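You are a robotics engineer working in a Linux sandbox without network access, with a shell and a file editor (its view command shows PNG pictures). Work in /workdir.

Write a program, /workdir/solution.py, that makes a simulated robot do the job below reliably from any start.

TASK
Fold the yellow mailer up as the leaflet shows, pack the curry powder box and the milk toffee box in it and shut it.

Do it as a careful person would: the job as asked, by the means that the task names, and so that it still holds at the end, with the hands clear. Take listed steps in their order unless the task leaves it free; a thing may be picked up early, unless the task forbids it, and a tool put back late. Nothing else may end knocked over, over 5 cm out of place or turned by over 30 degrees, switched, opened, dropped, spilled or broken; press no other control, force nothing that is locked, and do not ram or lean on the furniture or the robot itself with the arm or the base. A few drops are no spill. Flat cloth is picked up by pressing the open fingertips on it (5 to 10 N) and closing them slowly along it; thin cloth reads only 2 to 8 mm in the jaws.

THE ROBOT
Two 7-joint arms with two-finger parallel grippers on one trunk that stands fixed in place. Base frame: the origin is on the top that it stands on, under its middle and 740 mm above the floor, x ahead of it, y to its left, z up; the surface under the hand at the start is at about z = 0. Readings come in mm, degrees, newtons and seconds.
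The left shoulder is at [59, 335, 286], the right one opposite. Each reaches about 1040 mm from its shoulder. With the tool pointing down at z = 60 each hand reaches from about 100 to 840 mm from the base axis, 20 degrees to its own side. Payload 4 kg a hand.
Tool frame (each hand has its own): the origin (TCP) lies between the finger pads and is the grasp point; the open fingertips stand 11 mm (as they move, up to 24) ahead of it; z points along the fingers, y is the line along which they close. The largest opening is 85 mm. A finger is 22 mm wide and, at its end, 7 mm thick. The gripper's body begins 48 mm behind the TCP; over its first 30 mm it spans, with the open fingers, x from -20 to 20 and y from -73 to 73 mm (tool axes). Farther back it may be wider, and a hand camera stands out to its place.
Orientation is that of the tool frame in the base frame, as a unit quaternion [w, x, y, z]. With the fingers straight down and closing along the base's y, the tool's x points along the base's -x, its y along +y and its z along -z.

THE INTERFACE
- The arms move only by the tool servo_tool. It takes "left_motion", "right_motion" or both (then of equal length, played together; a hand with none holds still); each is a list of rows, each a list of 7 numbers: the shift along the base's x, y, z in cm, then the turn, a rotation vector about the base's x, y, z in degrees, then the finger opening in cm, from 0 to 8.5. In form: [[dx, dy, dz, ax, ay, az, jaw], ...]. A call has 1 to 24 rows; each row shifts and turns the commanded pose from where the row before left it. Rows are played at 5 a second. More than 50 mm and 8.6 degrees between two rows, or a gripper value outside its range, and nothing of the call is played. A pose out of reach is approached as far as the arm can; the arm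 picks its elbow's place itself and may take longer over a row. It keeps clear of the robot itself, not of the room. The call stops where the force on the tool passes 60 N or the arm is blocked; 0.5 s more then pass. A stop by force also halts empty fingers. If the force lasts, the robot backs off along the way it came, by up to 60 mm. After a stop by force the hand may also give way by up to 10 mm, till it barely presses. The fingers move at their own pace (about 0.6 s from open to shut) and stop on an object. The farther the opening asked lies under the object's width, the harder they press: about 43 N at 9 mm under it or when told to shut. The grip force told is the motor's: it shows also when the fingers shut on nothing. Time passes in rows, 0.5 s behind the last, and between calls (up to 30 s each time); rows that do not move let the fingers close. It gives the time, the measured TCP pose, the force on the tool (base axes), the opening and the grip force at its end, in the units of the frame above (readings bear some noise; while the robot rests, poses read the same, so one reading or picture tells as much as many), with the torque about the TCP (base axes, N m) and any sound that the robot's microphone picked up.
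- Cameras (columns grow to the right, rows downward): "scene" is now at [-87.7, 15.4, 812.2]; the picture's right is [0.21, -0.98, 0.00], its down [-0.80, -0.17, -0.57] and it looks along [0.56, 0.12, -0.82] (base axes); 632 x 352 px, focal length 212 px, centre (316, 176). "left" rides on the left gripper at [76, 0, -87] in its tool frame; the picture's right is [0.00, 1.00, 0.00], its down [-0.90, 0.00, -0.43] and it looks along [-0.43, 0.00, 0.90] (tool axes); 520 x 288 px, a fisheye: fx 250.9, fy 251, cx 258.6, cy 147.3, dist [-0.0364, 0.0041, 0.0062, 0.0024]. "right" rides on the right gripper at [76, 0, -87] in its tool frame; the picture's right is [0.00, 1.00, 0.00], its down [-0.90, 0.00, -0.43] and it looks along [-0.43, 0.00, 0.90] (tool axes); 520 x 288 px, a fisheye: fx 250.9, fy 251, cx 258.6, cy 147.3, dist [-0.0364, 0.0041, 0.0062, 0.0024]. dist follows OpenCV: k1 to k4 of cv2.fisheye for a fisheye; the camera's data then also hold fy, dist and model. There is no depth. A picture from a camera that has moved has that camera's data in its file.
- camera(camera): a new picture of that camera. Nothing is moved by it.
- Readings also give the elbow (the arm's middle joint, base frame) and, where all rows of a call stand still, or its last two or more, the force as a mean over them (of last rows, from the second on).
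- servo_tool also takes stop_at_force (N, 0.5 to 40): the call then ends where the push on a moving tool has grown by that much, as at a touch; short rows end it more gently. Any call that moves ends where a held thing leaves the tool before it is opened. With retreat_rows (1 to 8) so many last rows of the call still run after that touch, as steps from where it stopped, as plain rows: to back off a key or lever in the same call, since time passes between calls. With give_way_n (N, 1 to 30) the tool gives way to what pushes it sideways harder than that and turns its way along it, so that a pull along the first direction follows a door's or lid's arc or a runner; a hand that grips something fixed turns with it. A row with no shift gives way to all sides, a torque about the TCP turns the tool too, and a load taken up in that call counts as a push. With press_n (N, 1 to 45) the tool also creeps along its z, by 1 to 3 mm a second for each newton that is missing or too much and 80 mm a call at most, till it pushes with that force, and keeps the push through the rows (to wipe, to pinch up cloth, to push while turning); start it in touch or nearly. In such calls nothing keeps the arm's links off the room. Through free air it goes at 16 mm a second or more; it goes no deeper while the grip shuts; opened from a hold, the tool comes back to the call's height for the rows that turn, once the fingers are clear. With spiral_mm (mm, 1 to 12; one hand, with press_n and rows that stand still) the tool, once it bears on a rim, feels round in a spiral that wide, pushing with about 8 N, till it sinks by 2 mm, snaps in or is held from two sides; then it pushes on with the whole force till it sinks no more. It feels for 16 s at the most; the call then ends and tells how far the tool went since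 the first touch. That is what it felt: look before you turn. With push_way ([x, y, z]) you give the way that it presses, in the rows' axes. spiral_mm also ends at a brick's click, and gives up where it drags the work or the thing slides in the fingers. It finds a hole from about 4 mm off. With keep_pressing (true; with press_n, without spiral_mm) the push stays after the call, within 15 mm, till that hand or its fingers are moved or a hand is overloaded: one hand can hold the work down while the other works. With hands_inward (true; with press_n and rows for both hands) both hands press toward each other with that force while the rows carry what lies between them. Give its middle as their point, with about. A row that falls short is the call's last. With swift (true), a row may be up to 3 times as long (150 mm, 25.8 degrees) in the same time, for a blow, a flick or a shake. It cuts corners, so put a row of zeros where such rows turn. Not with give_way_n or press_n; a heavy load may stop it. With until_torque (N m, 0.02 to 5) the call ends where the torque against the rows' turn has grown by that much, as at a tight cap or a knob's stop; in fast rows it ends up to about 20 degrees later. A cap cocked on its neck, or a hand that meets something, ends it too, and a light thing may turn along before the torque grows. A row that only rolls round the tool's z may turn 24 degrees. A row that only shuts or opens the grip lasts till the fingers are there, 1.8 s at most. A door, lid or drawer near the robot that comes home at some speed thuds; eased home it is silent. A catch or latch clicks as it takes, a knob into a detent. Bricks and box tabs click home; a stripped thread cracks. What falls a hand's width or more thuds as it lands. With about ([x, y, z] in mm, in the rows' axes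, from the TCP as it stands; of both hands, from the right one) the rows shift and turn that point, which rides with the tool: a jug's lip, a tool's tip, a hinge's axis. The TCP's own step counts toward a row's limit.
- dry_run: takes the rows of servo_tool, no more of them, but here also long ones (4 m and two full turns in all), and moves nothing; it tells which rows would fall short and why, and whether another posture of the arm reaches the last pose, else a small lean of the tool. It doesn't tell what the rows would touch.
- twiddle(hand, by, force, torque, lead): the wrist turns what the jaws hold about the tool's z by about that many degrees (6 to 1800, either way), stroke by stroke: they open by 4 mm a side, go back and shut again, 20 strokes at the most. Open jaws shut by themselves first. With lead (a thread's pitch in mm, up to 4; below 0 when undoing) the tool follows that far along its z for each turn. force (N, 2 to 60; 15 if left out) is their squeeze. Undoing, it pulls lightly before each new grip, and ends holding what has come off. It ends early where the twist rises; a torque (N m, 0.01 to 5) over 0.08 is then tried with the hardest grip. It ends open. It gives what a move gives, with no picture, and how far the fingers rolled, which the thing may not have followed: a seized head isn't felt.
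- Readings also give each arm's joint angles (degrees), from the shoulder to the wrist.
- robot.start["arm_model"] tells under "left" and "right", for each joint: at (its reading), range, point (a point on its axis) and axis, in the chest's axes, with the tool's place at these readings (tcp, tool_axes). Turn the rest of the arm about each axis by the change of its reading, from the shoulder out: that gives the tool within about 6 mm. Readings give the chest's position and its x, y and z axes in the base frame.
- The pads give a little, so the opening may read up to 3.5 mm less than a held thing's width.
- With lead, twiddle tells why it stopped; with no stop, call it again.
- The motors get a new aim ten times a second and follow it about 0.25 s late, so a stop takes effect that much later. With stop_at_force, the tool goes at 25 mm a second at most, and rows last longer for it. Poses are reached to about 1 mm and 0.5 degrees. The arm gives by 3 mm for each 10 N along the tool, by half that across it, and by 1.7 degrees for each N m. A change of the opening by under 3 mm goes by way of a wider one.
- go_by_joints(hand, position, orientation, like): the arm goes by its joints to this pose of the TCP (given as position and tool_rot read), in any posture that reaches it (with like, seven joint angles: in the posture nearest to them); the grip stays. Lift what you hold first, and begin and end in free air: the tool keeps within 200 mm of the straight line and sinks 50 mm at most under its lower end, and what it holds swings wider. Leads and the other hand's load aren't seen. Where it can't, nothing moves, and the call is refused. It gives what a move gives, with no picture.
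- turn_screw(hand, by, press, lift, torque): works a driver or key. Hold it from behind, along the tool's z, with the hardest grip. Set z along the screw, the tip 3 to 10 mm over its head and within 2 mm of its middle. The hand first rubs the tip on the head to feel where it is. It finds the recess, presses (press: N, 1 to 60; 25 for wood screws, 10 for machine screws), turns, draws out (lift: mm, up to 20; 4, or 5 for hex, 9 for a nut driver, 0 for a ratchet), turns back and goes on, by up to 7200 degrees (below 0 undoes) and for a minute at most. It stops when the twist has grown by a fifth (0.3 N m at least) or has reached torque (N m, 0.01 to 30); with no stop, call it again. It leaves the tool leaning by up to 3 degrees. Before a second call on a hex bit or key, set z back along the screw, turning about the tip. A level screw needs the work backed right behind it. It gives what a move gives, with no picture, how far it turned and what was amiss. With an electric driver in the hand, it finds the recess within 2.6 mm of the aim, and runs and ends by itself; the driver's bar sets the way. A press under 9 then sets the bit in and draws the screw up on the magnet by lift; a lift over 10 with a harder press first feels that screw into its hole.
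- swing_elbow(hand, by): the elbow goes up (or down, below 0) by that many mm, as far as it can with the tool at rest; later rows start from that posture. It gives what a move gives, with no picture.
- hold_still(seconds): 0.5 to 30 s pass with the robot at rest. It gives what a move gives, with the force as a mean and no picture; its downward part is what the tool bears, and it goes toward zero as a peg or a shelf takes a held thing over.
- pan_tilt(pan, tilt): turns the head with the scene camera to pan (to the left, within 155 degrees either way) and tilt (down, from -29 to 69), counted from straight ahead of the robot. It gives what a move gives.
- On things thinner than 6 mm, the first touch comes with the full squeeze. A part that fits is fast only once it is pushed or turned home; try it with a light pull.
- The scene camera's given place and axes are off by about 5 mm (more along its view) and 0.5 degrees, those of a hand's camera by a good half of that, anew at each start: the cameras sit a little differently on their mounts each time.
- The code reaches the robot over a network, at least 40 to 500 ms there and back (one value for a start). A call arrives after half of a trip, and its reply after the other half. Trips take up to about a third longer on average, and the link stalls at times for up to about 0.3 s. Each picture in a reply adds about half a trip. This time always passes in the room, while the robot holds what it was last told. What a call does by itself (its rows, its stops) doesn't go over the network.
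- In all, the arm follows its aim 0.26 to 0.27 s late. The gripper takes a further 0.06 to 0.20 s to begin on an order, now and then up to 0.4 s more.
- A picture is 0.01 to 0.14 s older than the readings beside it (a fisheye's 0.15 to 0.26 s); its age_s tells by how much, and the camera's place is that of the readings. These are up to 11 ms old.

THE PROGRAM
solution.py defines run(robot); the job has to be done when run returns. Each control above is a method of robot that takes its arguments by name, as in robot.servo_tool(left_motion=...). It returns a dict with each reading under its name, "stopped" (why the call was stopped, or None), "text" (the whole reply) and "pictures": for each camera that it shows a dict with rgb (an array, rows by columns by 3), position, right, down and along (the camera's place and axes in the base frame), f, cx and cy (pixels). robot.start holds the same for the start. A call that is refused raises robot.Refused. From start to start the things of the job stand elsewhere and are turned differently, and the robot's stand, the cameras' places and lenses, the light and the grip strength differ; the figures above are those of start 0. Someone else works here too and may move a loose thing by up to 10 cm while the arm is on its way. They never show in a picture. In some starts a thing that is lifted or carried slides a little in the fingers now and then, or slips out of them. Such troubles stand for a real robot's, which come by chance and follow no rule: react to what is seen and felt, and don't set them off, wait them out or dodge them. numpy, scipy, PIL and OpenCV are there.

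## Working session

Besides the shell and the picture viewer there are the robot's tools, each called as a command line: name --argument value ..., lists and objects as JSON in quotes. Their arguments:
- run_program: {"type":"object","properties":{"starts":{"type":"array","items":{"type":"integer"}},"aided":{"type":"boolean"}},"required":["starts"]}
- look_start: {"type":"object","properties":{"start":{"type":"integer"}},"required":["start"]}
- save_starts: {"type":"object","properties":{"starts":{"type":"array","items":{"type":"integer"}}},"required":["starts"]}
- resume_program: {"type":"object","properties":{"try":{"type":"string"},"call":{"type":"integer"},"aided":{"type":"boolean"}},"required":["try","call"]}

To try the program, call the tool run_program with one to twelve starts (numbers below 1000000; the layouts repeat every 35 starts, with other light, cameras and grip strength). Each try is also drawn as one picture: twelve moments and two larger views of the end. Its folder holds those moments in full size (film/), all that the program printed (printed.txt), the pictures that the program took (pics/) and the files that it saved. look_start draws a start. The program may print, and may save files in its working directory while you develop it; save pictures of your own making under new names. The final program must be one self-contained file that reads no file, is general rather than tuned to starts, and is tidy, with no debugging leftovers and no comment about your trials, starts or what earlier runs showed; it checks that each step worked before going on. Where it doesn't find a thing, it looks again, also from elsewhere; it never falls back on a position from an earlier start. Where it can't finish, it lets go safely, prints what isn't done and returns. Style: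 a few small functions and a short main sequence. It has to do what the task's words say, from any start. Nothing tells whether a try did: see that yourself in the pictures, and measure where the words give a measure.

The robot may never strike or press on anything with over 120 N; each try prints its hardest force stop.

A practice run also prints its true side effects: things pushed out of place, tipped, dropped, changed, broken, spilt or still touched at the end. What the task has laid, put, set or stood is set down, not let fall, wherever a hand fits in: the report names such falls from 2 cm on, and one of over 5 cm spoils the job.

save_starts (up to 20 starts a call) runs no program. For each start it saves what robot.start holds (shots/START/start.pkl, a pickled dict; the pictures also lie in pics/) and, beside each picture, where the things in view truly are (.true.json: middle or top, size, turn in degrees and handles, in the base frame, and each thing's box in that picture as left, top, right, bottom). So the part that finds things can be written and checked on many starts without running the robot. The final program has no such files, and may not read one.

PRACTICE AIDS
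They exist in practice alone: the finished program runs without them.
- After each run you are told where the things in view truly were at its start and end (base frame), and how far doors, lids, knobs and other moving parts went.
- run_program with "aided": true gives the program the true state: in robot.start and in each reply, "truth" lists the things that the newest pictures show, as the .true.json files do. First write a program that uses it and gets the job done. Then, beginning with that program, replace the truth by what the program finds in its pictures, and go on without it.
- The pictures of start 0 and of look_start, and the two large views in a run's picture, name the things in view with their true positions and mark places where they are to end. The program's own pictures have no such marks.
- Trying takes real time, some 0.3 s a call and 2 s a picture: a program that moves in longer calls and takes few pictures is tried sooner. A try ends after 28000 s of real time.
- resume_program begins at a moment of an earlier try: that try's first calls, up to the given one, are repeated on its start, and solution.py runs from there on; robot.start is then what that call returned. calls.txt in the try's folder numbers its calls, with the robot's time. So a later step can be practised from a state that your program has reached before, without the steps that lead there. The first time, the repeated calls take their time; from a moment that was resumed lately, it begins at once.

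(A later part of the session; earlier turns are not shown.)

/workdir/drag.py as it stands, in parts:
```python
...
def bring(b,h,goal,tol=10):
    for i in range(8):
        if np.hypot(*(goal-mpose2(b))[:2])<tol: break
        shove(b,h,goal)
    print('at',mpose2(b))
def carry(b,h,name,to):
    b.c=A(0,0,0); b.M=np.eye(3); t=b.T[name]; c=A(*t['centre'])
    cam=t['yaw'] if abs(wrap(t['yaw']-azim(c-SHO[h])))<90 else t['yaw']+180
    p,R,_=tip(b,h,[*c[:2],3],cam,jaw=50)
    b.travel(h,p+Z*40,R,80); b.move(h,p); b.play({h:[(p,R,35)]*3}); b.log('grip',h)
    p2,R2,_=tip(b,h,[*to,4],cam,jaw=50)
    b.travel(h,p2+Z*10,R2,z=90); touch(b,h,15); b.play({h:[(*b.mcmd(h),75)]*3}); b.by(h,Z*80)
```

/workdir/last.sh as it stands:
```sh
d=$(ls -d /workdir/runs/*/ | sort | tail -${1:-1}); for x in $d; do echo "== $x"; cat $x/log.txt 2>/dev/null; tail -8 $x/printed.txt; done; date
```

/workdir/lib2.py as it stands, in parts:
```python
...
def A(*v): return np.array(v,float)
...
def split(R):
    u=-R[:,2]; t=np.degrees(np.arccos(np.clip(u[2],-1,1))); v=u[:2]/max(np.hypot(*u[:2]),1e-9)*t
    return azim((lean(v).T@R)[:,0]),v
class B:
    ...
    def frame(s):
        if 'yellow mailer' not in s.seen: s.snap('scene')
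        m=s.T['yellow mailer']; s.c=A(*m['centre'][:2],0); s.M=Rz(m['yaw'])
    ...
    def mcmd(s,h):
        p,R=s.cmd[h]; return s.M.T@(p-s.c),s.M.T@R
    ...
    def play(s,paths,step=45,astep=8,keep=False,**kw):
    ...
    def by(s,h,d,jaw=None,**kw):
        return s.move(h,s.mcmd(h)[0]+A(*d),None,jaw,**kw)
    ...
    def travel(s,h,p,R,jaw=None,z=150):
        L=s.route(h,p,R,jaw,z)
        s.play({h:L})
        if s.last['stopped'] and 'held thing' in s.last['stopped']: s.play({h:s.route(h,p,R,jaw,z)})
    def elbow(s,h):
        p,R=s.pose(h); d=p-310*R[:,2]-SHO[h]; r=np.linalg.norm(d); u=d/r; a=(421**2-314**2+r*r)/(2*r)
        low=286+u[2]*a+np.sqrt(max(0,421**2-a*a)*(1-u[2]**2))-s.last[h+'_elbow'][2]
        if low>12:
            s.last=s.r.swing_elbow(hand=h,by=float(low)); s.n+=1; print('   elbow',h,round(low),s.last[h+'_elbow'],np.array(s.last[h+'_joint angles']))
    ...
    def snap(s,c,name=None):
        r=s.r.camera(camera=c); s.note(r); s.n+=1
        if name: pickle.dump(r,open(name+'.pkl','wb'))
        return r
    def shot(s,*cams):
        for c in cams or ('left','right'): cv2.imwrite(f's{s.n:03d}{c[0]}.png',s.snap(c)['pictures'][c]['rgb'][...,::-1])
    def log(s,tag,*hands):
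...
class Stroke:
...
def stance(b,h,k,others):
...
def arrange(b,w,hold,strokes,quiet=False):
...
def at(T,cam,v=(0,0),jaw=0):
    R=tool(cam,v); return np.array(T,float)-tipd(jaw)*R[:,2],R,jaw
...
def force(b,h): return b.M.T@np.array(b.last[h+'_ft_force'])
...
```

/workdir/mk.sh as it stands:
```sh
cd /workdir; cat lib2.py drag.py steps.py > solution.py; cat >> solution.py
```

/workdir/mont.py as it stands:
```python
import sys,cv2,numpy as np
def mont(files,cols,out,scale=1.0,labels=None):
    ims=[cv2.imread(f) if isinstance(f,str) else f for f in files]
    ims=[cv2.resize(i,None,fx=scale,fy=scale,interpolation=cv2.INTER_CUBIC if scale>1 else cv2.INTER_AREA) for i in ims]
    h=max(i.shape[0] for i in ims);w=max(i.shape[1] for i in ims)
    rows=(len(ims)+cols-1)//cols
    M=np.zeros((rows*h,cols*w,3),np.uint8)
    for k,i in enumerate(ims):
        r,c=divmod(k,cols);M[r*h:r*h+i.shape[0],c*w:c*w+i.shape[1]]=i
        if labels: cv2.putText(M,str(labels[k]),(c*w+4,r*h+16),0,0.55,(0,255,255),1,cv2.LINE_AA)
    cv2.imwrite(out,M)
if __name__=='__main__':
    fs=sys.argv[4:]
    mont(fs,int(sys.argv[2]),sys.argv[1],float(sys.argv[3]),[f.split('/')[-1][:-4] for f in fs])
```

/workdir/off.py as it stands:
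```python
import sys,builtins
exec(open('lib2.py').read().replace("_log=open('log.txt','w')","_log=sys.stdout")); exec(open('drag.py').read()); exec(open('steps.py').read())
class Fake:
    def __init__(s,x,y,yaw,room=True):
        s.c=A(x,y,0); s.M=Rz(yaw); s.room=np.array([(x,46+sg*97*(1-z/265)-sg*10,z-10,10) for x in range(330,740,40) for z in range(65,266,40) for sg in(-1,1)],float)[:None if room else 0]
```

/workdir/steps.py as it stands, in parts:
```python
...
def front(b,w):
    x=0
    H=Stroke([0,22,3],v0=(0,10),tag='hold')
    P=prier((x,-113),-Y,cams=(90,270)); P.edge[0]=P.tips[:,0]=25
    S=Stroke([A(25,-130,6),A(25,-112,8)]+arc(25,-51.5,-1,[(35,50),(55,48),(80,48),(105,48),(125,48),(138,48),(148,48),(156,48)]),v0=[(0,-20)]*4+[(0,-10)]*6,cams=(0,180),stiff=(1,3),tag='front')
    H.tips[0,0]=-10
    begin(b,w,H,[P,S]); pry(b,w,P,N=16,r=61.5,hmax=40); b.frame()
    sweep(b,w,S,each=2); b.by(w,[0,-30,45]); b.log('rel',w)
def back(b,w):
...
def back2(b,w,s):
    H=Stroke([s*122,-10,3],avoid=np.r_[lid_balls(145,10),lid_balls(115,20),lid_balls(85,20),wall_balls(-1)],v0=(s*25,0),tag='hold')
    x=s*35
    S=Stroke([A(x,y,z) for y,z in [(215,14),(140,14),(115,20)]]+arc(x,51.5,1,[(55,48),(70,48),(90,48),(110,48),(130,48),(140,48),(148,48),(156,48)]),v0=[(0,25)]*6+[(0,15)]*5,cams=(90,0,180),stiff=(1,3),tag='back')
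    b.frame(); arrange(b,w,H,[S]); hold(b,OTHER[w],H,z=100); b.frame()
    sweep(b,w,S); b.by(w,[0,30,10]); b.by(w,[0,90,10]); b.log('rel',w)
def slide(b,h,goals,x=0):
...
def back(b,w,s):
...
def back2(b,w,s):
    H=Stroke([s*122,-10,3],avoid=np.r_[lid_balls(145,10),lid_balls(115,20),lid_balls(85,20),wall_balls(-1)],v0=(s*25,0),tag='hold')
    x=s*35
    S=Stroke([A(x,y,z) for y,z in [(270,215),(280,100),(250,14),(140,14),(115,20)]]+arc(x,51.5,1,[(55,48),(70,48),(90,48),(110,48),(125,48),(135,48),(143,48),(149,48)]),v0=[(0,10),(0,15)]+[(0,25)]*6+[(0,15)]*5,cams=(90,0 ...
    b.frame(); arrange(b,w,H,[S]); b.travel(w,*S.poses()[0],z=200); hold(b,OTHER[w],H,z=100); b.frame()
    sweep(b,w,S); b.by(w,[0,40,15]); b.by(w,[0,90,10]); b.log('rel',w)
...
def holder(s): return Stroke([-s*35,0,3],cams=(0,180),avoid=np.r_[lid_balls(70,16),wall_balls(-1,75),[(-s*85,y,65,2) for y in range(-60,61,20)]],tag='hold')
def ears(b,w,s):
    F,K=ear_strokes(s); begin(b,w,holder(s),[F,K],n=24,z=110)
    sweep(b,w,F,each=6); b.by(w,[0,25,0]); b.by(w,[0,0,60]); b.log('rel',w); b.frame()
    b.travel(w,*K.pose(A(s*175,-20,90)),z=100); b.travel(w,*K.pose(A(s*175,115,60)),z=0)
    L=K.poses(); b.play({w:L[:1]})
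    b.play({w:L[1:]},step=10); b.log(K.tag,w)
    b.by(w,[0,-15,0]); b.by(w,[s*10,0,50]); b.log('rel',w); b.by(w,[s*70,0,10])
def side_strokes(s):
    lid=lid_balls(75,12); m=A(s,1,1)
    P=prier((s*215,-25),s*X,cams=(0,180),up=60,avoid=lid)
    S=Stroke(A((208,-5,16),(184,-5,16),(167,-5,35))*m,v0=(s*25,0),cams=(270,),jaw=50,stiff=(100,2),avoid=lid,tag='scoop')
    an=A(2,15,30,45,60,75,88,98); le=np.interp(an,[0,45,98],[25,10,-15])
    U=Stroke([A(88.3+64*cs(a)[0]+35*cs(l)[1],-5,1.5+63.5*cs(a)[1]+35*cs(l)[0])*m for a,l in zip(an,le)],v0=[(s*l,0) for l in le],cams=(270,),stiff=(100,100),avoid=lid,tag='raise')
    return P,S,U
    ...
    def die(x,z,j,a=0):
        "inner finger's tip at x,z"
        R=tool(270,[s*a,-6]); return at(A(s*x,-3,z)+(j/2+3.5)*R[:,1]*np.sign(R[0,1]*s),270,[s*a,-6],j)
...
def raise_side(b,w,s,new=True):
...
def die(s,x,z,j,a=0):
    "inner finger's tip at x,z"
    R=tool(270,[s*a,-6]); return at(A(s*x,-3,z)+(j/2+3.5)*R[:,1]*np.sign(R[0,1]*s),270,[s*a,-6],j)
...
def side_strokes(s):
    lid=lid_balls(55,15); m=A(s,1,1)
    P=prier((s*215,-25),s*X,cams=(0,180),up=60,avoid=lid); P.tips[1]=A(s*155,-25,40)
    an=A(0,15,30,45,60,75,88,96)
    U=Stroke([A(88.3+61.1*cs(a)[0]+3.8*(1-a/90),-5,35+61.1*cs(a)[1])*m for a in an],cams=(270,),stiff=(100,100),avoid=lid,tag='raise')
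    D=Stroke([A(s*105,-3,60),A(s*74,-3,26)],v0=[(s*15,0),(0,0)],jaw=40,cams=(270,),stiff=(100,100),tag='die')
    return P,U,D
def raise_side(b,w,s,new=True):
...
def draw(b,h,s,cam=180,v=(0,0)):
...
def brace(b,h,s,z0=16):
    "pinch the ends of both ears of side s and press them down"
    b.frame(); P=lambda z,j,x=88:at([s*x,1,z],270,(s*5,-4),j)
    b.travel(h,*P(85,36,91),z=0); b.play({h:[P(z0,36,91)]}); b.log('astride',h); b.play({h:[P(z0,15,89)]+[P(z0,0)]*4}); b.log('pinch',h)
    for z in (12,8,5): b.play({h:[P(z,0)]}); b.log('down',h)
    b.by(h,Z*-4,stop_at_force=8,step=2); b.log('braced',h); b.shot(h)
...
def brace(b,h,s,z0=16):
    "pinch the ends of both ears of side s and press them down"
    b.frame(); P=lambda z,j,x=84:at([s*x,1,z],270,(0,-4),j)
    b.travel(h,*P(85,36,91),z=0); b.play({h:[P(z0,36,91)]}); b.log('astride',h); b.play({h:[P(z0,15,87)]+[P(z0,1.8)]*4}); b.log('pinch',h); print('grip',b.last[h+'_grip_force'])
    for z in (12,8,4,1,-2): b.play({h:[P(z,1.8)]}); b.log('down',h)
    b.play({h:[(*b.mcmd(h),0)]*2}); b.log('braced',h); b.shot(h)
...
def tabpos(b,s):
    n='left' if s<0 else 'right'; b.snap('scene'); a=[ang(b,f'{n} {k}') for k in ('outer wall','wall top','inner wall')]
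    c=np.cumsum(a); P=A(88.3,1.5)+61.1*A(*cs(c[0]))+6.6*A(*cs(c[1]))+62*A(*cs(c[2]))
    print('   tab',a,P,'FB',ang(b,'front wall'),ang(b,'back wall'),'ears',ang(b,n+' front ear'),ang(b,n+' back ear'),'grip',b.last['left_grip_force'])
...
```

resume_program --try "048_start12" --call 166 --aided true

```text
start 12: the program ran to its end; ended at 453 s after 92 calls; force stops 0; side effects: parcel right front ear is still touched; parcel right back ear is still touched; picture: runs/062_start12/film.png
truly, at the start (base frame, mm): yellow mailer middle [466.0, 427.0, 2.0], turned -174.0 degrees; curry powder box middle [843.0, 416.0, 9.0], turned 21.0 degrees; yellow mailer inside top [466.0, 423.0, 3.0], turned -174.0 degrees; milk toffee box middle [213.0, 219.0, 9.0], turned -95.0 degrees; leaflet middle [530.0, 46.0, 133.0], turned 180.0 degrees; yellow mailer front wall middle [457.0, 509.0, 2.0], turned to 0.0 degrees (shut 90.0, open 0.0); yellow mailer right front ear middle [350.0, 496.0, 2.0], turned to -0.0 degrees (shut 90.0, open 0.0); yellow mailer right outer wall middle [348.0, 414.0, 2.0], turned to -0.0 degrees (shut 90.0, open 0.0); yellow mailer right wall top middle [314.0, 411.0, 2.0], turned to -0.0 degrees (shut 90.0, open 0.0); yellow mailer back wall middle [475.0, 346.0, 2.0], turned to -0.0 degrees (shut 90.0, open 0.0); yellow mailer right back ear middle [368.0, 336.0, 2.0], turned to 0.0 degrees (shut 90.0, open 0.0); yellow mailer right inner wall middle [281.0, 407.0, 2.0], turned to -0.0 degrees (shut 90.0, open 0.0); yellow mailer left front ear middle [564.0, 519.0, 2.0], turned to -0.0 degrees (shut 90.0, open 0.0); yellow mailer left outer wall middle [584.0, 440.0, 2.0], turned to -0.0 degrees (shut 90.0,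 open 0.0); yellow mailer left back ear middle [581.0, 359.0, 2.0], turned to 0.0 degrees (shut 90.0, open 0.0); yellow mailer left wall top middle [618.0, 444.0, 2.0], turned to -0.0 degrees (shut 90.0, open 0.0)
truly, at the end (base frame, mm): yellow mailer middle [411.0, 378.0, 2.0], turned -110.0 degrees; curry powder box middle [843.0, 416.0, 9.0], turned 21.0 degrees; yellow mailer inside top [415.0, 377.0, 3.0], turned -110.0 degrees; milk toffee box middle [201.0, -59.0, 9.0], turned -95.0 degrees; yellow mailer right back ear middle [412.0, 286.0, 33.0], turned to 86.0 degrees (shut 90.0, open 0.0); yellow mailer right front ear middle [355.0, 306.0, 30.0], turned to 85.2 degrees (shut 90.0, open 0.0); yellow mailer right outer wall middle [370.0, 266.0, 2.0], turned to 0.2 degrees (shut 90.0, open 0.0); yellow mailer left wall top middle [440.0, 458.0, 63.0], turned to 82.3 degrees (shut 90.0, open 0.0); yellow mailer right wall top middle [359.0, 235.0, 2.0], turned to 0.6 degrees (shut 90.0, open 0.0); yellow mailer left inner wall middle [439.0, 455.0, 34.0], turned to 96.9 degrees (shut 90.0, open 0.0); yellow mailer lid middle [463.0, 359.0, 112.0], turned to 11.8 degrees (shut 90.0, open 0.0); yellow mailer left outer wall middle [441.0, 461.0, 33.0], turned to 89.6 degrees (shut 90.0, open 0.0); yellow mailer front wall middle [363.0, 396.0, 32.0], turned to 90.9 degrees (shut 90.0, open 0.0); yellow mailer left lid wing middle [497.0, 452.0, 112.0], turned to 0.2 degrees (shut 90.0, open 0.0); yellow mailer left back ear middle [471.0, 447.0, 34.0], turned to 89.4 degrees (shut 90.0, open 0.0); yellow mailer right lid wing middle [430.0, 265.0, 112.0], turned to -1.0 degrees (shut 90.0, open 0.0)
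truly, parts that move: yellow mailer front wall turns from 90 (shut) to 0 (open) degrees: 0 at the start, 0 to 91.5 on the way, 90.9 at the end; yellow mailer right front ear turns from 90 (shut) to 0 (open) degrees: -0 at the start, -0 to 87.6 on the way, 85.2 at the end; yellow mailer right outer wall turns from 90 (shut) to 0 (open) degrees: -0 at the start, -0.4 to 0.3 on the way, 0.2 at the end; yellow mailer right wall top turns from 90 (shut) to 0 (open) degrees: -0 at the start, -0 to 0.7 on the way, 0.6 at the end; yellow mailer back wall turns from 90 (shut) to 0 (open) degrees: -0 at the start, -0 to 83.1 on the way, 82.5 at the end; yellow mailer right back ear turns from 90 (shut) to 0 (open) degrees: 0 at the start, 0 to 87.9 on the way, 86 at the end; yellow mailer right inner wall turns from 90 (shut) to 0 (open) degrees: -0 at the start, -0 to -0 on the way, -0 at the end; yellow mailer left front ear turns from 90 (shut) to 0 (open) degrees: -0 at the start, -0 to 90.1 on the way, 89.5 at the end
```

```bash
cd /workdir && ./last.sh | cut -c1-150 | grep -v " up L\[-2\|^st" | sed -n '/braced/,$p' | head -60
```

```text
60 braced R[83 3 4] f[0 0 8] j2.9 | | m[-4.4 0.7 2. ] yaw-108
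63 over L[-80 -2 70] f[0 -1 2] j55.2 | lt=15 li=57 lo=90 lfe=90 lbe=90
64 over L[-75 -3 47] f[1 1 2] j38.8 | lt=12 li=110
65 over L[-79 -3 35] f[2 0 0] j28.8 | li=137
66 tilt L[-79 25 28] f[3 -1 2] j32.6 | li=135 lt=19 rbe=88 | m[-0.6 1.9 2. ] yaw-109
tab [90.4, 19.5, 134.9] [59.2 12.7] FB 91.5 83.0 ears 90.1 89.8 grip 2.5
68 shut L[-85 25 26] f[3 -1 0] j11.0 | li=124 lt=53 | m[-0.7 1.9 2. ] yaw-110
tab [90.5, 53.6, 123.4] [79.7 4.5] FB 91.5 83.1 ears 90.1 90.0 grip 11.0
70 ease L[-85 26 28] f[2 -1 0] j14.2 | li=122 | m[-0.7 1.9 2. ] yaw-110
tab [90.4, 53.8, 121.5] [77.9 4.6] FB 91.5 83.0 ears 90.0 89.9 grip 0.2
72 palm L[-85 26 14] f[1 0 2] j14.2 | lt=55 | m[-0.7 1.9 2. ] yaw-110
tab [90.4, 55.1, 121.3] [79. 4.4] FB 91.5 83.0 ears 90.0 89.9 grip 0.7
74 press L[-85 26 12] f[3 0 14] j14.2 | li=108 lt=70 | m[-0.7 1.9 2. ] yaw-110
tab [89.8, 69.6, 107.7] [79.2 3. ] FB 91.5 82.9 ears 89.5 89.5 grip 0.9
76 press L[-86 26 11] f[3 -3 24] j14.2 | | m[-0.7 1.9 2. ] yaw-110
tab [89.8, 69.9, 107.5] [79.3 3. ] FB 91.5 82.9 ears 89.5 89.5 grip 0.9
78 press L[-86 26 11] f[7 -5 39] j14.2 | | m[-0.7 1.9 2. ] yaw-110
tab [89.8, 70.3, 107.2] [79.4 2.9] FB 91.5 82.8 ears 89.5 89.4 grip 2.1
80 squeeze L[-86 26 11] f[7 -5 41] j12.2 | | m[-1. 2.8 2. ] yaw-110
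tab [89.8, 70.2, 107.5] [79.6 2.9] FB 91.5 82.7 ears 89.5 89.5 grip 3.4
82 squeeze L[-85 26 11] f[8 -4 41] j11.7 | | m[-1. 2.8 1. ] yaw-110
tab [90.0, 70.2, 107.7] [79.8 2.9] FB 91.5 82.6 ears 89.5 89.5 grip 13.0
84 squeeze L[-87 26 10] f[7 -4 40] j9.6 | rbe=86 lt=73 | m[-1.9 2.5 2. ] yaw-110
tab [89.9, 73.4, 106.8] [82.2 2.5] FB 91.5 82.5 ears 89.5 89.5 grip 26.0
87 ease L[-87 26 10] f[3 -2 27] j9.6 | li=104 lt=76 | m[-1.9 2.5 2. ] yaw-110
>> heard: click
CLICK
88 open L[-86 27 12] f[-1 -1 8] j23.6 | li=95 lt=84 | m[-1.9 2.5 2. ] yaw-110
89 SIDE L[-81 -13 80] f[-1 0 0] j23.6 | lt=82 | m[-1.6 1.6 2. ] yaw-110
tab [89.6, 82.3, 96.9] [80.9 1.5] FB 91.5 82.5 ears 89.4 89.4 grip 0.1
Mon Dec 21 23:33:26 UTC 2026
```

```bash
cd /workdir && cat >> steps.py <<'E'
def roll(b,w,s,a=37):
    b.frame(); b.play({w:[die(s,150,145,55,25),die(s,190,120,55,25),die(s,190,75,55,25)]})
    b.play({w:[die(s,145,80,55,25)]},step=15); Q=[(108,98,55,25),(72,107,55,25),(58,98,55,25),(51,83,55,25),(50,72,50,25),(52,62,42,20),(53,52,38,14),(56,44,35,7),(62,35,29,0)]
    for i in (slice(0,4),slice(4,9)):
        b.play({w:[die(s,*q) for q in Q[i]]},step=8); b.log('over',w)
        if np.linalg.norm(force(b,w))>35: b.shot(); raise SystemExit
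    P=lambda y,z,a,j,x=85:at([s*x,y,z],270,(0,-a),j)
    b.play({w:[P(10,33,20,32,80),P(26,28,a,32,80)]}); b.log('tilt',w); b.frame()
    b.play({w:[P(26,28,a,22,83),P(26,28,a,14)]+[P(26,28,a,4)]*3}); b.log('shut',w); tabpos(b,s)
    b.play({w:[P(26,28,a,12)]*3}); b.log('ease',w)
    b.by(w,Z*-20,stop_at_force=8,step=5); b.log('palm',w); tabpos(b,s)
    for j in (12,3,11,3,14): 
        b.play({w:[(*b.mcmd(w),j)]*6},press_n=25,push_way=-Z); b.log('press',w); tabpos(b,s)
        if 'click' in b.last['text']: break
    b.by(w,Z*5); b.play({w:[P(26,26,a,24)]*3}); b.by(w,[0,-40,70]); b.log('SIDE',w); tabpos(b,s)
E
cat > run.txt <<'E'
def run(robot):
    b=B(robot); carry(b,'right','milk toffee box',(200,-60)); bring(b,'left',A(370,425,0)); b.snap('scene'); b.frame(); b.log('STATION'); b.elbow('left'); b.elbow('right')
    front(b,'left'); b.log('FRONT')
    slide(b,'left',[A(385,445,-174),A(385,445,-140),A(380,400,-110)]); b.elbow('left'); b.elbow('right')
    back(b,'left',1); b.log('PULLED'); back2(b,'left',1); b.log('BACK')
    b.by('left',[0,30,200]); b.by('right',[0,0,5]); b.by('right',[0,0,60]); b.travel('left',*at([-100,-30,250],200))
    ears(b,'right',1); b.by('left',Z*5); b.by('left',Z*90); slide(b,'left',[A(365,365,-108)],-20); ears(b,'left',-1); b.log('EARS')
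    b.by('right',Z*5); b.by('right',Z*90); b.by('left',Z*30); slide(b,'left',[A(425,365,-108)],-20)
    raise_side(b,'left',-1); b.by('right',Z*5); b.by('right',Z*90); draw(b,'right',1,round(split(b.mcmd('right')[1])[0]/180)*180); brace(b,'right',1); roll(b,'left',-1)
    b.play({'right':[(*b.mcmd('right'),36)]*3}); b.by('right',Z*100); b.frame(); b.log('FREE'); tabpos(b,-1)
    raise_side(b,'right',1); roll(b,'right',1); b.by('left',Z*5); b.by('left',Z*90); b.frame(); b.log('BOX'); tabpos(b,1)
E
./mk.sh < run.txt; python - <<'E'
exec(open('/workdir/off.py').read())
b=Fake(425,365,-108); P,S,U,D=side_strokes(1)
try: arrange(b,'right',holder(1),[P,S,U,D])
except SystemExit: pass
b=Fake(425,335,-108); P,S,U,D=side_strokes(1)
try: arrange(b,'right',holder(1),[P,S,U,D])
except SystemExit: pass
E
```

```text
st hold l cam 180 lean [-15. -5.] bad 0 other=31 card=32
st pry r cam 180 lean [0. 0.] bad 0 room=11
st scoop r cam 270 lean [0. 0.] bad 0 room=-39
st raise r cam 270 lean [0. 0.] bad 63 other=39 room=-3
st die r cam 270 lean [0. 0.] bad 12 other=31
NO ROOM
st hold l cam 180 lean [-15. 0.] bad 0 other=31 card=32
st pry r cam 180 lean [0. 0.] bad 0 room=-15
st scoop r cam 270 lean [0. 0.] bad 0 room=-45
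st raise r cam 270 lean [0. 0.] bad 36 other=32 room=-22
st die r cam 270 lean [0. 0.] bad 0 other=31
NO ROOM
```

```bash
cd /workdir && cat > /tmp/s.py <<'E'
exec(open('/workdir/off.py').read())
import itertools
def tiltk(s): return Stroke([A(s*85,26,14),A(s*85,10,33)],v0=[(0,-37),(0,-20)],cams=(270,),stiff=(100,100),jaw=20,tag='tilt')
def rollk(s): return Stroke([A(s*220,-3,70),A(s*100,-3,100)],v0=(s*25,0),cams=(270,),stiff=(100,100),jaw=55,tag='roll')
res=[]
for w in ('left','right'):
  for yaw in range(-180,180,20):
    for x in range(250,520,40):
      for y in range(230,460,40):
        b=Fake(x,y,yaw); P,S,U,D=side_strokes(1); K=[tiltk(1),S,U,D,rollk(1),P]; ok=True
        far=np.array([[0,0,5000,1.]])
        for k in K:
            stance(b,w,k,far)
            if k.worst<8: ok=False; break
        if ok:
            H=holder(1); c=arrange(b,w,H,K,True); res.append((round(c),round(min(k.worst for k in K+[H])),w,x,y,yaw))
res.sort()
for r in res[:14]: sys.stdout.write(str(r)+'\n')
E
time python /tmp/s.py
```

```text
(57, 11, 'left', 370, 310, 40)
(57, 12, 'left', 250, 230, 40)
(57, 12, 'left', 290, 230, 40)
(57, 12, 'left', 290, 390, 100)
(57, 12, 'left', 290, 430, 100)
(57, 12, 'left', 330, 230, 40)
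(57, 12, 'left', 330, 270, 40)
(57, 12, 'left', 330, 310, 100)
(57, 12, 'left', 330, 350, 100)
(57, 12, 'left', 330, 390, 100)
(57, 12, 'left', 330, 390, 120)
(57, 12, 'left', 370, 310, 100)
(57, 12, 'left', 370, 310, 120)
(57, 12, 'left', 370, 350, 100)
real	0m45.181s
user	0m40.482s
sys	0m4.249s
```

```bash
cd /workdir && python - <<'E'
s=open('run.txt').read()
s=s.replace("    raise_side(b,'right',1); roll(b,'right',1); b.by('left',Z*5); b.by('left',Z*90);","    slide(b,'left',[A(400,380,-150),A(370,360,160),A(345,340,105)],-20); b.elbow('left'); b.elbow('right'); raise_side(b,'left',1); roll(b,'left',1); b.by('right',Z*5); b.by('right',Z*90);")
open('run.txt','w').write(s)
E
./mk.sh < run.txt
```

```text
(no output)
```

run_program --starts '[12]' --aided true

```text
start 12: the program ran to its end; ended at 253 s after 141 calls; force stops 0; side effects: parcel is still touched; picture: runs/063_start12/film.png
truly, at the start (base frame, mm): yellow mailer middle [466.0, 427.0, 2.0], turned -174.0 degrees; curry powder box middle [843.0, 416.0, 9.0], turned 21.0 degrees; yellow mailer inside top [466.0, 423.0, 3.0], turned -174.0 degrees; milk toffee box middle [213.0, 219.0, 9.0], turned -95.0 degrees; leaflet middle [530.0, 46.0, 133.0], turned 180.0 degrees; yellow mailer front wall middle [457.0, 509.0, 2.0], turned to 0.0 degrees (shut 90.0, open 0.0); yellow mailer right front ear middle [350.0, 496.0, 2.0], turned to -0.0 degrees (shut 90.0, open 0.0); yellow mailer right outer wall middle [348.0, 414.0, 2.0], turned to -0.0 degrees (shut 90.0, open 0.0); yellow mailer right wall top middle [314.0, 411.0, 2.0], turned to -0.0 degrees (shut 90.0, open 0.0); yellow mailer back wall middle [475.0, 346.0, 2.0], turned to -0.0 degrees (shut 90.0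, open 0.0); yellow mailer right back ear middle [368.0, 336.0, 2.0], turned to 0.0 degrees (shut 90.0, open 0.0); yellow mailer right inner wall middle [281.0, 407.0, 2.0], turned to -0.0 degrees (shut 90.0, open 0.0); yellow mailer left front ear middle [564.0, 519.0, 2.0], turned to -0.0 degrees (shut 90.0, open 0.0); yellow mailer left outer wall middle [584.0, 440.0, 2.0], turned to -0.0 degrees (shut 90.0, open 0.0); yellow mailer left back ear middle [581.0, 359.0, 2.0], turned to 0.0 degrees (shut 90.0, open 0.0); yellow mailer left wall top middle [618.0, 444.0, 2.0], turned to -0.0 degrees (shut 90.0, open 0.0)
truly, at the end (base frame, mm): yellow mailer middle [389.0, 416.0, 2.0], turned -95.0 degrees; curry powder box middle [843.0, 416.0, 9.0], turned 21.0 degrees; yellow mailer inside top [393.0, 415.0, 3.0], turned -95.0 degrees; milk toffee box middle [201.0, -60.0, 9.0], turned -95.0 degrees; yellow mailer right back ear middle [431.0, 306.0, 32.0], turned to 25.6 degrees (shut 90.0, open 0.0); yellow mailer right lid wing middle [455.0, 310.0, 109.0], turned to 0.1 degrees (shut 90.0, open 0.0); yellow mailer front wall middle [330.0, 421.0, 31.0], turned to 74.6 degrees (shut 90.0, open 0.0); yellow mailer back wall middle [451.0, 410.0, 30.0], turned to 69.5 degrees (shut 90.0, open 0.0); yellow mailer right outer wall middle [378.0, 297.0, 2.0], turned to 0.1 degrees (shut 90.0, open 0.0); yellow mailer left outer wall middle [400.0, 534.0, 2.0], turned to 0.3 degrees (shut 90.0, open 0.0); yellow mailer right wall top middle [374.0, 264.0, 2.0], turned to 0.9 degrees (shut 90.0, open 0.0); yellow mailer left front ear middle [338.0, 529.0, 29.0], turned to -6.3 degrees (shut 90.0, open 0.0); yellow mailer left back ear middle [461.0, 517.0, 29.0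], turned to -0.9 degrees (shut 90.0, open 0.0); yellow mailer right front ear middle [323.0, 314.0, 30.0], turned to 7.2 degrees (shut 90.0, open 0.0); yellow mailer right inner wall middle [371.0, 231.0, 2.0], turned to -0.1 degrees (shut 90.0, open 0.0); yellow mailer left wall top middle [403.0, 568.0, 2.0], turned to -0.0 degrees (shut 90.0, open 0.0)
truly, parts that move: yellow mailer front wall turns from 90 (shut) to 0 (open) degrees: 0 at the start, 0 to 144.5 on the way, 74.6 at the end; yellow mailer right front ear turns from 90 (shut) to 0 (open) degrees: -0 at the start, -19.6 to 7.2 on the way, 7.2 at the end; yellow mailer right outer wall turns from 90 (shut) to 0 (open) degrees: -0 at the start, -0.1 to 2.8 on the way, 0.1 at the end; yellow mailer right wall top turns from 90 (shut) to 0 (open) degrees: -0 at the start, -0 to 1.3 on the way, 0.9 at the end; yellow mailer back wall turns from 90 (shut) to 0 (open) degrees: -0 at the start, -0 to 138 on the way, 69.5 at the end; yellow mailer right back ear turns from 90 (shut) to 0 (open) degrees: 0 at the start, -3.7 to 55.5 on the way, 25.6 at the end; yellow mailer right inner wall turns from 90 (shut) to 0 (open) degrees: -0 at the start, -0.1 to -0 on the way, -0.1 at the end; yellow mailer left front ear turns from 90 (shut) to 0 (open) degrees: -0 at the start, -19.6 to -0 on the way, -6.3 at the end
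```

```bash
cd /workdir && ./last.sh | cut -c1-150 | grep -v " up L\[-*2\|^st" | sed -n '/RAISED/,$p' | head -70
```

```text
(no output)
```

```bash
cd /workdir && ./last.sh | cut -c1-170 | tail -32; grep -v "^st" runs/048_start12/log.txt | sed -n '/BACK/,/EARS/p' | cut -c1-150
```

```text
86 pinch L[0 172 106] f[0 2 1] j3.3 | Tk=11 Lid=40
96 pull95 170 L[0 55 171] f[0 3 -11] j3.2 | Tk=-13 Lid=12 B=82
98 rel L[-1 75 219] f[1 0 1] j29.9 | B=34 Tk=1 Lid=16 | m[-2.2 0.3 2. ] yaw-110
98 PULLED | | m[-2.2 0.3 2. ] yaw-110
st hold r cam 180 lean [5. 0.] bad 0 other=30 card=32
st back l cam 180 lean [0. 0.] bad 0 other=30
104 hold R[118 -10 8] f[14 0 32] | | m[-4.4 0.5 2. ] yaw-110
106 back L[35 280 100] f[0 0 0] |
107 back L[35 251 14] f[0 0 0] |
108 back L[35 140 14] f[0 0 -1] | Lid=20 B=50
109 back L[34 115 20] f[0 1 0] | B=59 Lid=22
110 back L[36 85 37] f[1 0 1] | B=71 Lid=24
111 back L[34 75 44] f[0 1 0] | B=75
112 back L[35 61 49] f[-1 3 -1] | ro=3 B=88 Lid=18 | m[-1.5 -1.6 6. ] yaw-109 tilt3
113 back L[35 44 49] f[0 3 -1] | B=107 | m[-2.1 -2.9 5. ] yaw-109 tilt2
114 back L[35 32 46] f[0 3 0] | ro=0 B=118 | m[-2.1 -2.9 2. ] yaw-109 tilt1
115 back L[35 25 42] f[-1 4 1] | B=127 | m[-2.1 -2.9 2. ] yaw-109
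116 back L[35 20 37] f[-1 1 2] | B=135 | m[-2.1 -2.9 2. ] yaw-109
117 back L[35 17 34] f[-2 5 6] | rbe=-3 B=138 lbe=-2 | m[-2.1 -2.9 2. ] yaw-109
119 rel L[36 144 60] f[0 0 0] | rbe=-1 B=70 lbe=-1 | m[-2.1 -2.9 2. ] yaw-109
119 BACK | | m[-2.1 -2.9 2. ] yaw-109
st hold l cam 180 lean [-15. 0.] bad 0 other=31 card=32
st earF r cam 270 lean [10. 5.] bad 0 other=37
st earB r cam 270 lean [5. -5.] bad 19 other=23 room=14 card=26
129 hold L[-36 3 5] f[4 -2 24] |
131 earF R[57 -44 27] f[3 0 3] | rfe=7 F=97 B=66 | m[-7.1 11.3 2. ] yaw-100
133 rel R[57 -21 87] f[0 0 0] | F=75 | m[-8.1 17.3 2. ] yaw-96
>> right hand out of reach, approached as far as the arm can: row 10 (row 10: joint 7 at its end (1 is at the shoulder); short by 7.0 mm and 6.0 degrees)
139 earB R[114 50 25] f[0 0 1] | rbe=51 B=74
>> right hand out of reach, approached as far as the arm can: row 1 (row 1: joint 7 at its end (1 is at the shoulder); short by 4.0 mm and 0.0 degrees)
>> right hand out of reach, approached as far as the arm can: row 2 (row 2: the arm would meet the robot's body; short by 17.0 mm and 0.0 degrees)
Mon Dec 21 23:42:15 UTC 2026
118 BACK | | m[-2.1 -2.9 2. ] yaw-109
128 hold L[-35 0 5] f[2 -4 22] |
130 earF R[59 -46 28] f[1 0 0] | rfe=165 F=56 B=68 | m[-2.9 2.2 2. ] yaw-108
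132 rel R[58 -18 87] f[0 0 0] | F=58 rfe=84 | m[-2.9 2.2 2. ] yaw-108
136 earB R[59 48 26] f[1 -1 1] | rbe=159 B=52
>> right hand out of reach, approached as far as the arm can: row 2 (row 2: the arm would meet the other arm; short by 15.0 mm and 0.0 degrees)
138 rel R[63 33 60] f[0 0 0] | rbe=83
145 pinch L[-20 -62 12] f[-1 0 4] j2.6 | F=90 B=56 rbe=63 Lid=15 | m[1.2 -10.1 2. ] yaw-108
148 slid L[-20 -51 82] f[0 1 0] j50.0 | F=74
[356. 367. -108.]
155 hold R[30 0 6] f[7 0 23] | | m[-3.2 0. 2. ] yaw-108
157 earF L[-58 -45 28] f[-1 1 0] | lfe=162 F=56 | m[5.4 2.8 2. ] yaw-108
159 rel L[-58 -21 88] f[0 1 1] | F=58 lfe=84 | m[5.4 2.8 2. ] yaw-108
163 earB L[-58 47 24] f[1 0 0] | lbe=162 B=53
165 rel L[-66 33 75] f[0 1 0] | lbe=88
166 EARS |
```

```bash
cd /workdir && ls runs/063_start12/film runs/063_start12/pics | tr '\n' ' ' | cut -c1-900; echo; sed -n '118,133p' runs/063_start12/calls.txt | cut -c1-260; grep -A3 "earF\|earB" runs/048_start12/log.txt | head -8; diff <(sed -n '/^def ear_strokes/,/^def side_strokes/p' runs/048_start12/solution.py) <(sed -n '/^def ear_strokes/,/^def side_strokes/p' solution.py); grep -n "FRONT" -B8 runs/063_start12/log.txt | cut -c1-140;  grep -n "FRONT" -B8 runs/048_start12/log.txt | cut -c1-140
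```

```text
runs/063_start12/film: 00_0s.png 01_19s.png 02_35s.png 03_54s.png 04_72s.png 05_92s.png 06_111s.png 07_131s.png 08_158s.png 09_190s.png 10_224s.png 11_253s.png  runs/063_start12/pics: 000_left.json 000_left.png 000_right.json 000_right.png 000_scene.json 000_scene.png 017_scene.json 017_scene.png 

118 200.8 s servo_tool
119 202.1 s servo_tool
120 204.6 s servo_tool
121 205.5 s servo_tool
122 207.4 s servo_tool
123 210.7 s servo_tool
124 212.2 s servo_tool
125 215.9 s servo_tool
126 218.3 s servo_tool
127 219.9 s servo_tool
128 221.7 s servo_tool
129 223.4 s servo_tool
130 224.7 s servo_tool
131 228.9 s servo_tool
132 229.8 s servo_tool
133 231.1 s servo_tool
st earF r cam 270 lean [10. 0.] bad 0 other=27
st earB r cam 270 lean [5. -5.] bad 18 other=24 room=13 card=26
128 hold L[-35 0 5] f[2 -4 22] |
130 earF R[59 -46 28] f[1 0 0] | rfe=165 F=56 B=68 | m[-2.9 2.2 2. ] yaw-108
132 rel R[58 -18 87] f[0 0 0] | F=58 rfe=84 | m[-2.9 2.2 2. ] yaw-108
136 earB R[59 48 26] f[1 -1 1] | rbe=159 B=52
>> right hand out of reach, approached as far as the arm can: row 2 (row 2: the arm would meet the other arm; short by 15.0 mm and 0.0 degrees)
138 rel R[63 33 60] f[0 0 0] | rbe=83
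11-38 pry L[24 -90 42] f[-1 -5 3] | F=64
12-39 rel L[26 -112 50] f[0 0 1] | F=29
13-41 front L[24 -99 24] f[1 -4 -1] | F=47
14-42 front L[24 -69 47] f[0 -2 -2] | F=84
15-43 front L[24 -32 46] f[0 -3 1] | F=121
16-44 front L[24 -19 36] f[1 -8 5] | F=139 rfe=-8 lfe=-8
17-45 front L[24 -16 33] f[3 -8 11] | F=144 rfe=-20 lfe=-20
18-46 rel L[23 -41 73] f[0 0 0] | F=75 rfe=-6 lfe=-6
19:46 FRONT |
11-37 pry L[25 -98 41] f[0 -6 3] | F=56
12-38 rel L[25 -120 47] f[0 0 0] | F=24
13-40 front L[25 -100 23] f[1 -4 0] | F=46
14-41 front L[25 -70 47] f[0 -3 -1] | F=83
15-42 front L[24 -32 46] f[0 -4 0] | F=121
16-43 front L[25 -20 37] f[2 -8 4] | F=139 rfe=-7 lfe=-7
17-44 front L[24 -16 33] f[1 -9 9] | F=144 rfe=-18 lfe=-18
18-45 rel L[25 -41 75] f[1 1 0] | F=74 rfe=-6 lfe=-6
19:45 FRONT |
```

```bash
cd /workdir && python mont.py v/a.png 2 0.8 runs/063_start12/film/10_224s.png runs/063_start12/film/11_253s.png; diff runs/048_start12/solution.py runs/063_start12/solution.py | grep '^<' | cut -c1-260 | head -20
```

```text
<         R=tool(270,[s*a,-3]); return at(A(s*x,-3,z)+(j/2+3.5)*R[:,1]*np.sign(R[0,1]*s),270,[s*a,-3],j)
<     R=tool(270,[s*a,-3]); return at(A(s*x,-3,z)+(j/2+3.5)*R[:,1]*np.sign(R[0,1]*s),270,[s*a,-3],j)
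<     ears(b,'right',1); b.by('left',Z*5); b.by('left',Z*90); slide(b,'left',[A(365,365,-108)],-20); ears(b,'left',-1); b.log('EARS'); raise_side(b,'left',-1,False); roll(b,'left',-1)
```

View /workdir/v/a.png

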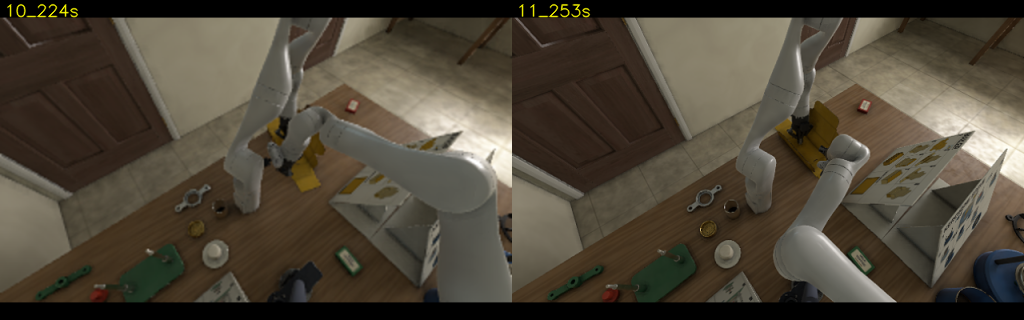

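```bash
cd /workdir && python - <<'E'
from mont import mont
S=[0,2,3,4,5,7,9,10,16,17,21,25,27,28,30,34]
mont([f'shots/{s}/pics/000_scene.png' for s in S],4,'v/a.png',0.75,S)
S=[1,13,18,23,24,32,15,19,33]
mont([f'shots/{s}/pics/000_scene.png' for s in S],3,'v/b.png',1,S)
E
```

```text
(no output)
```

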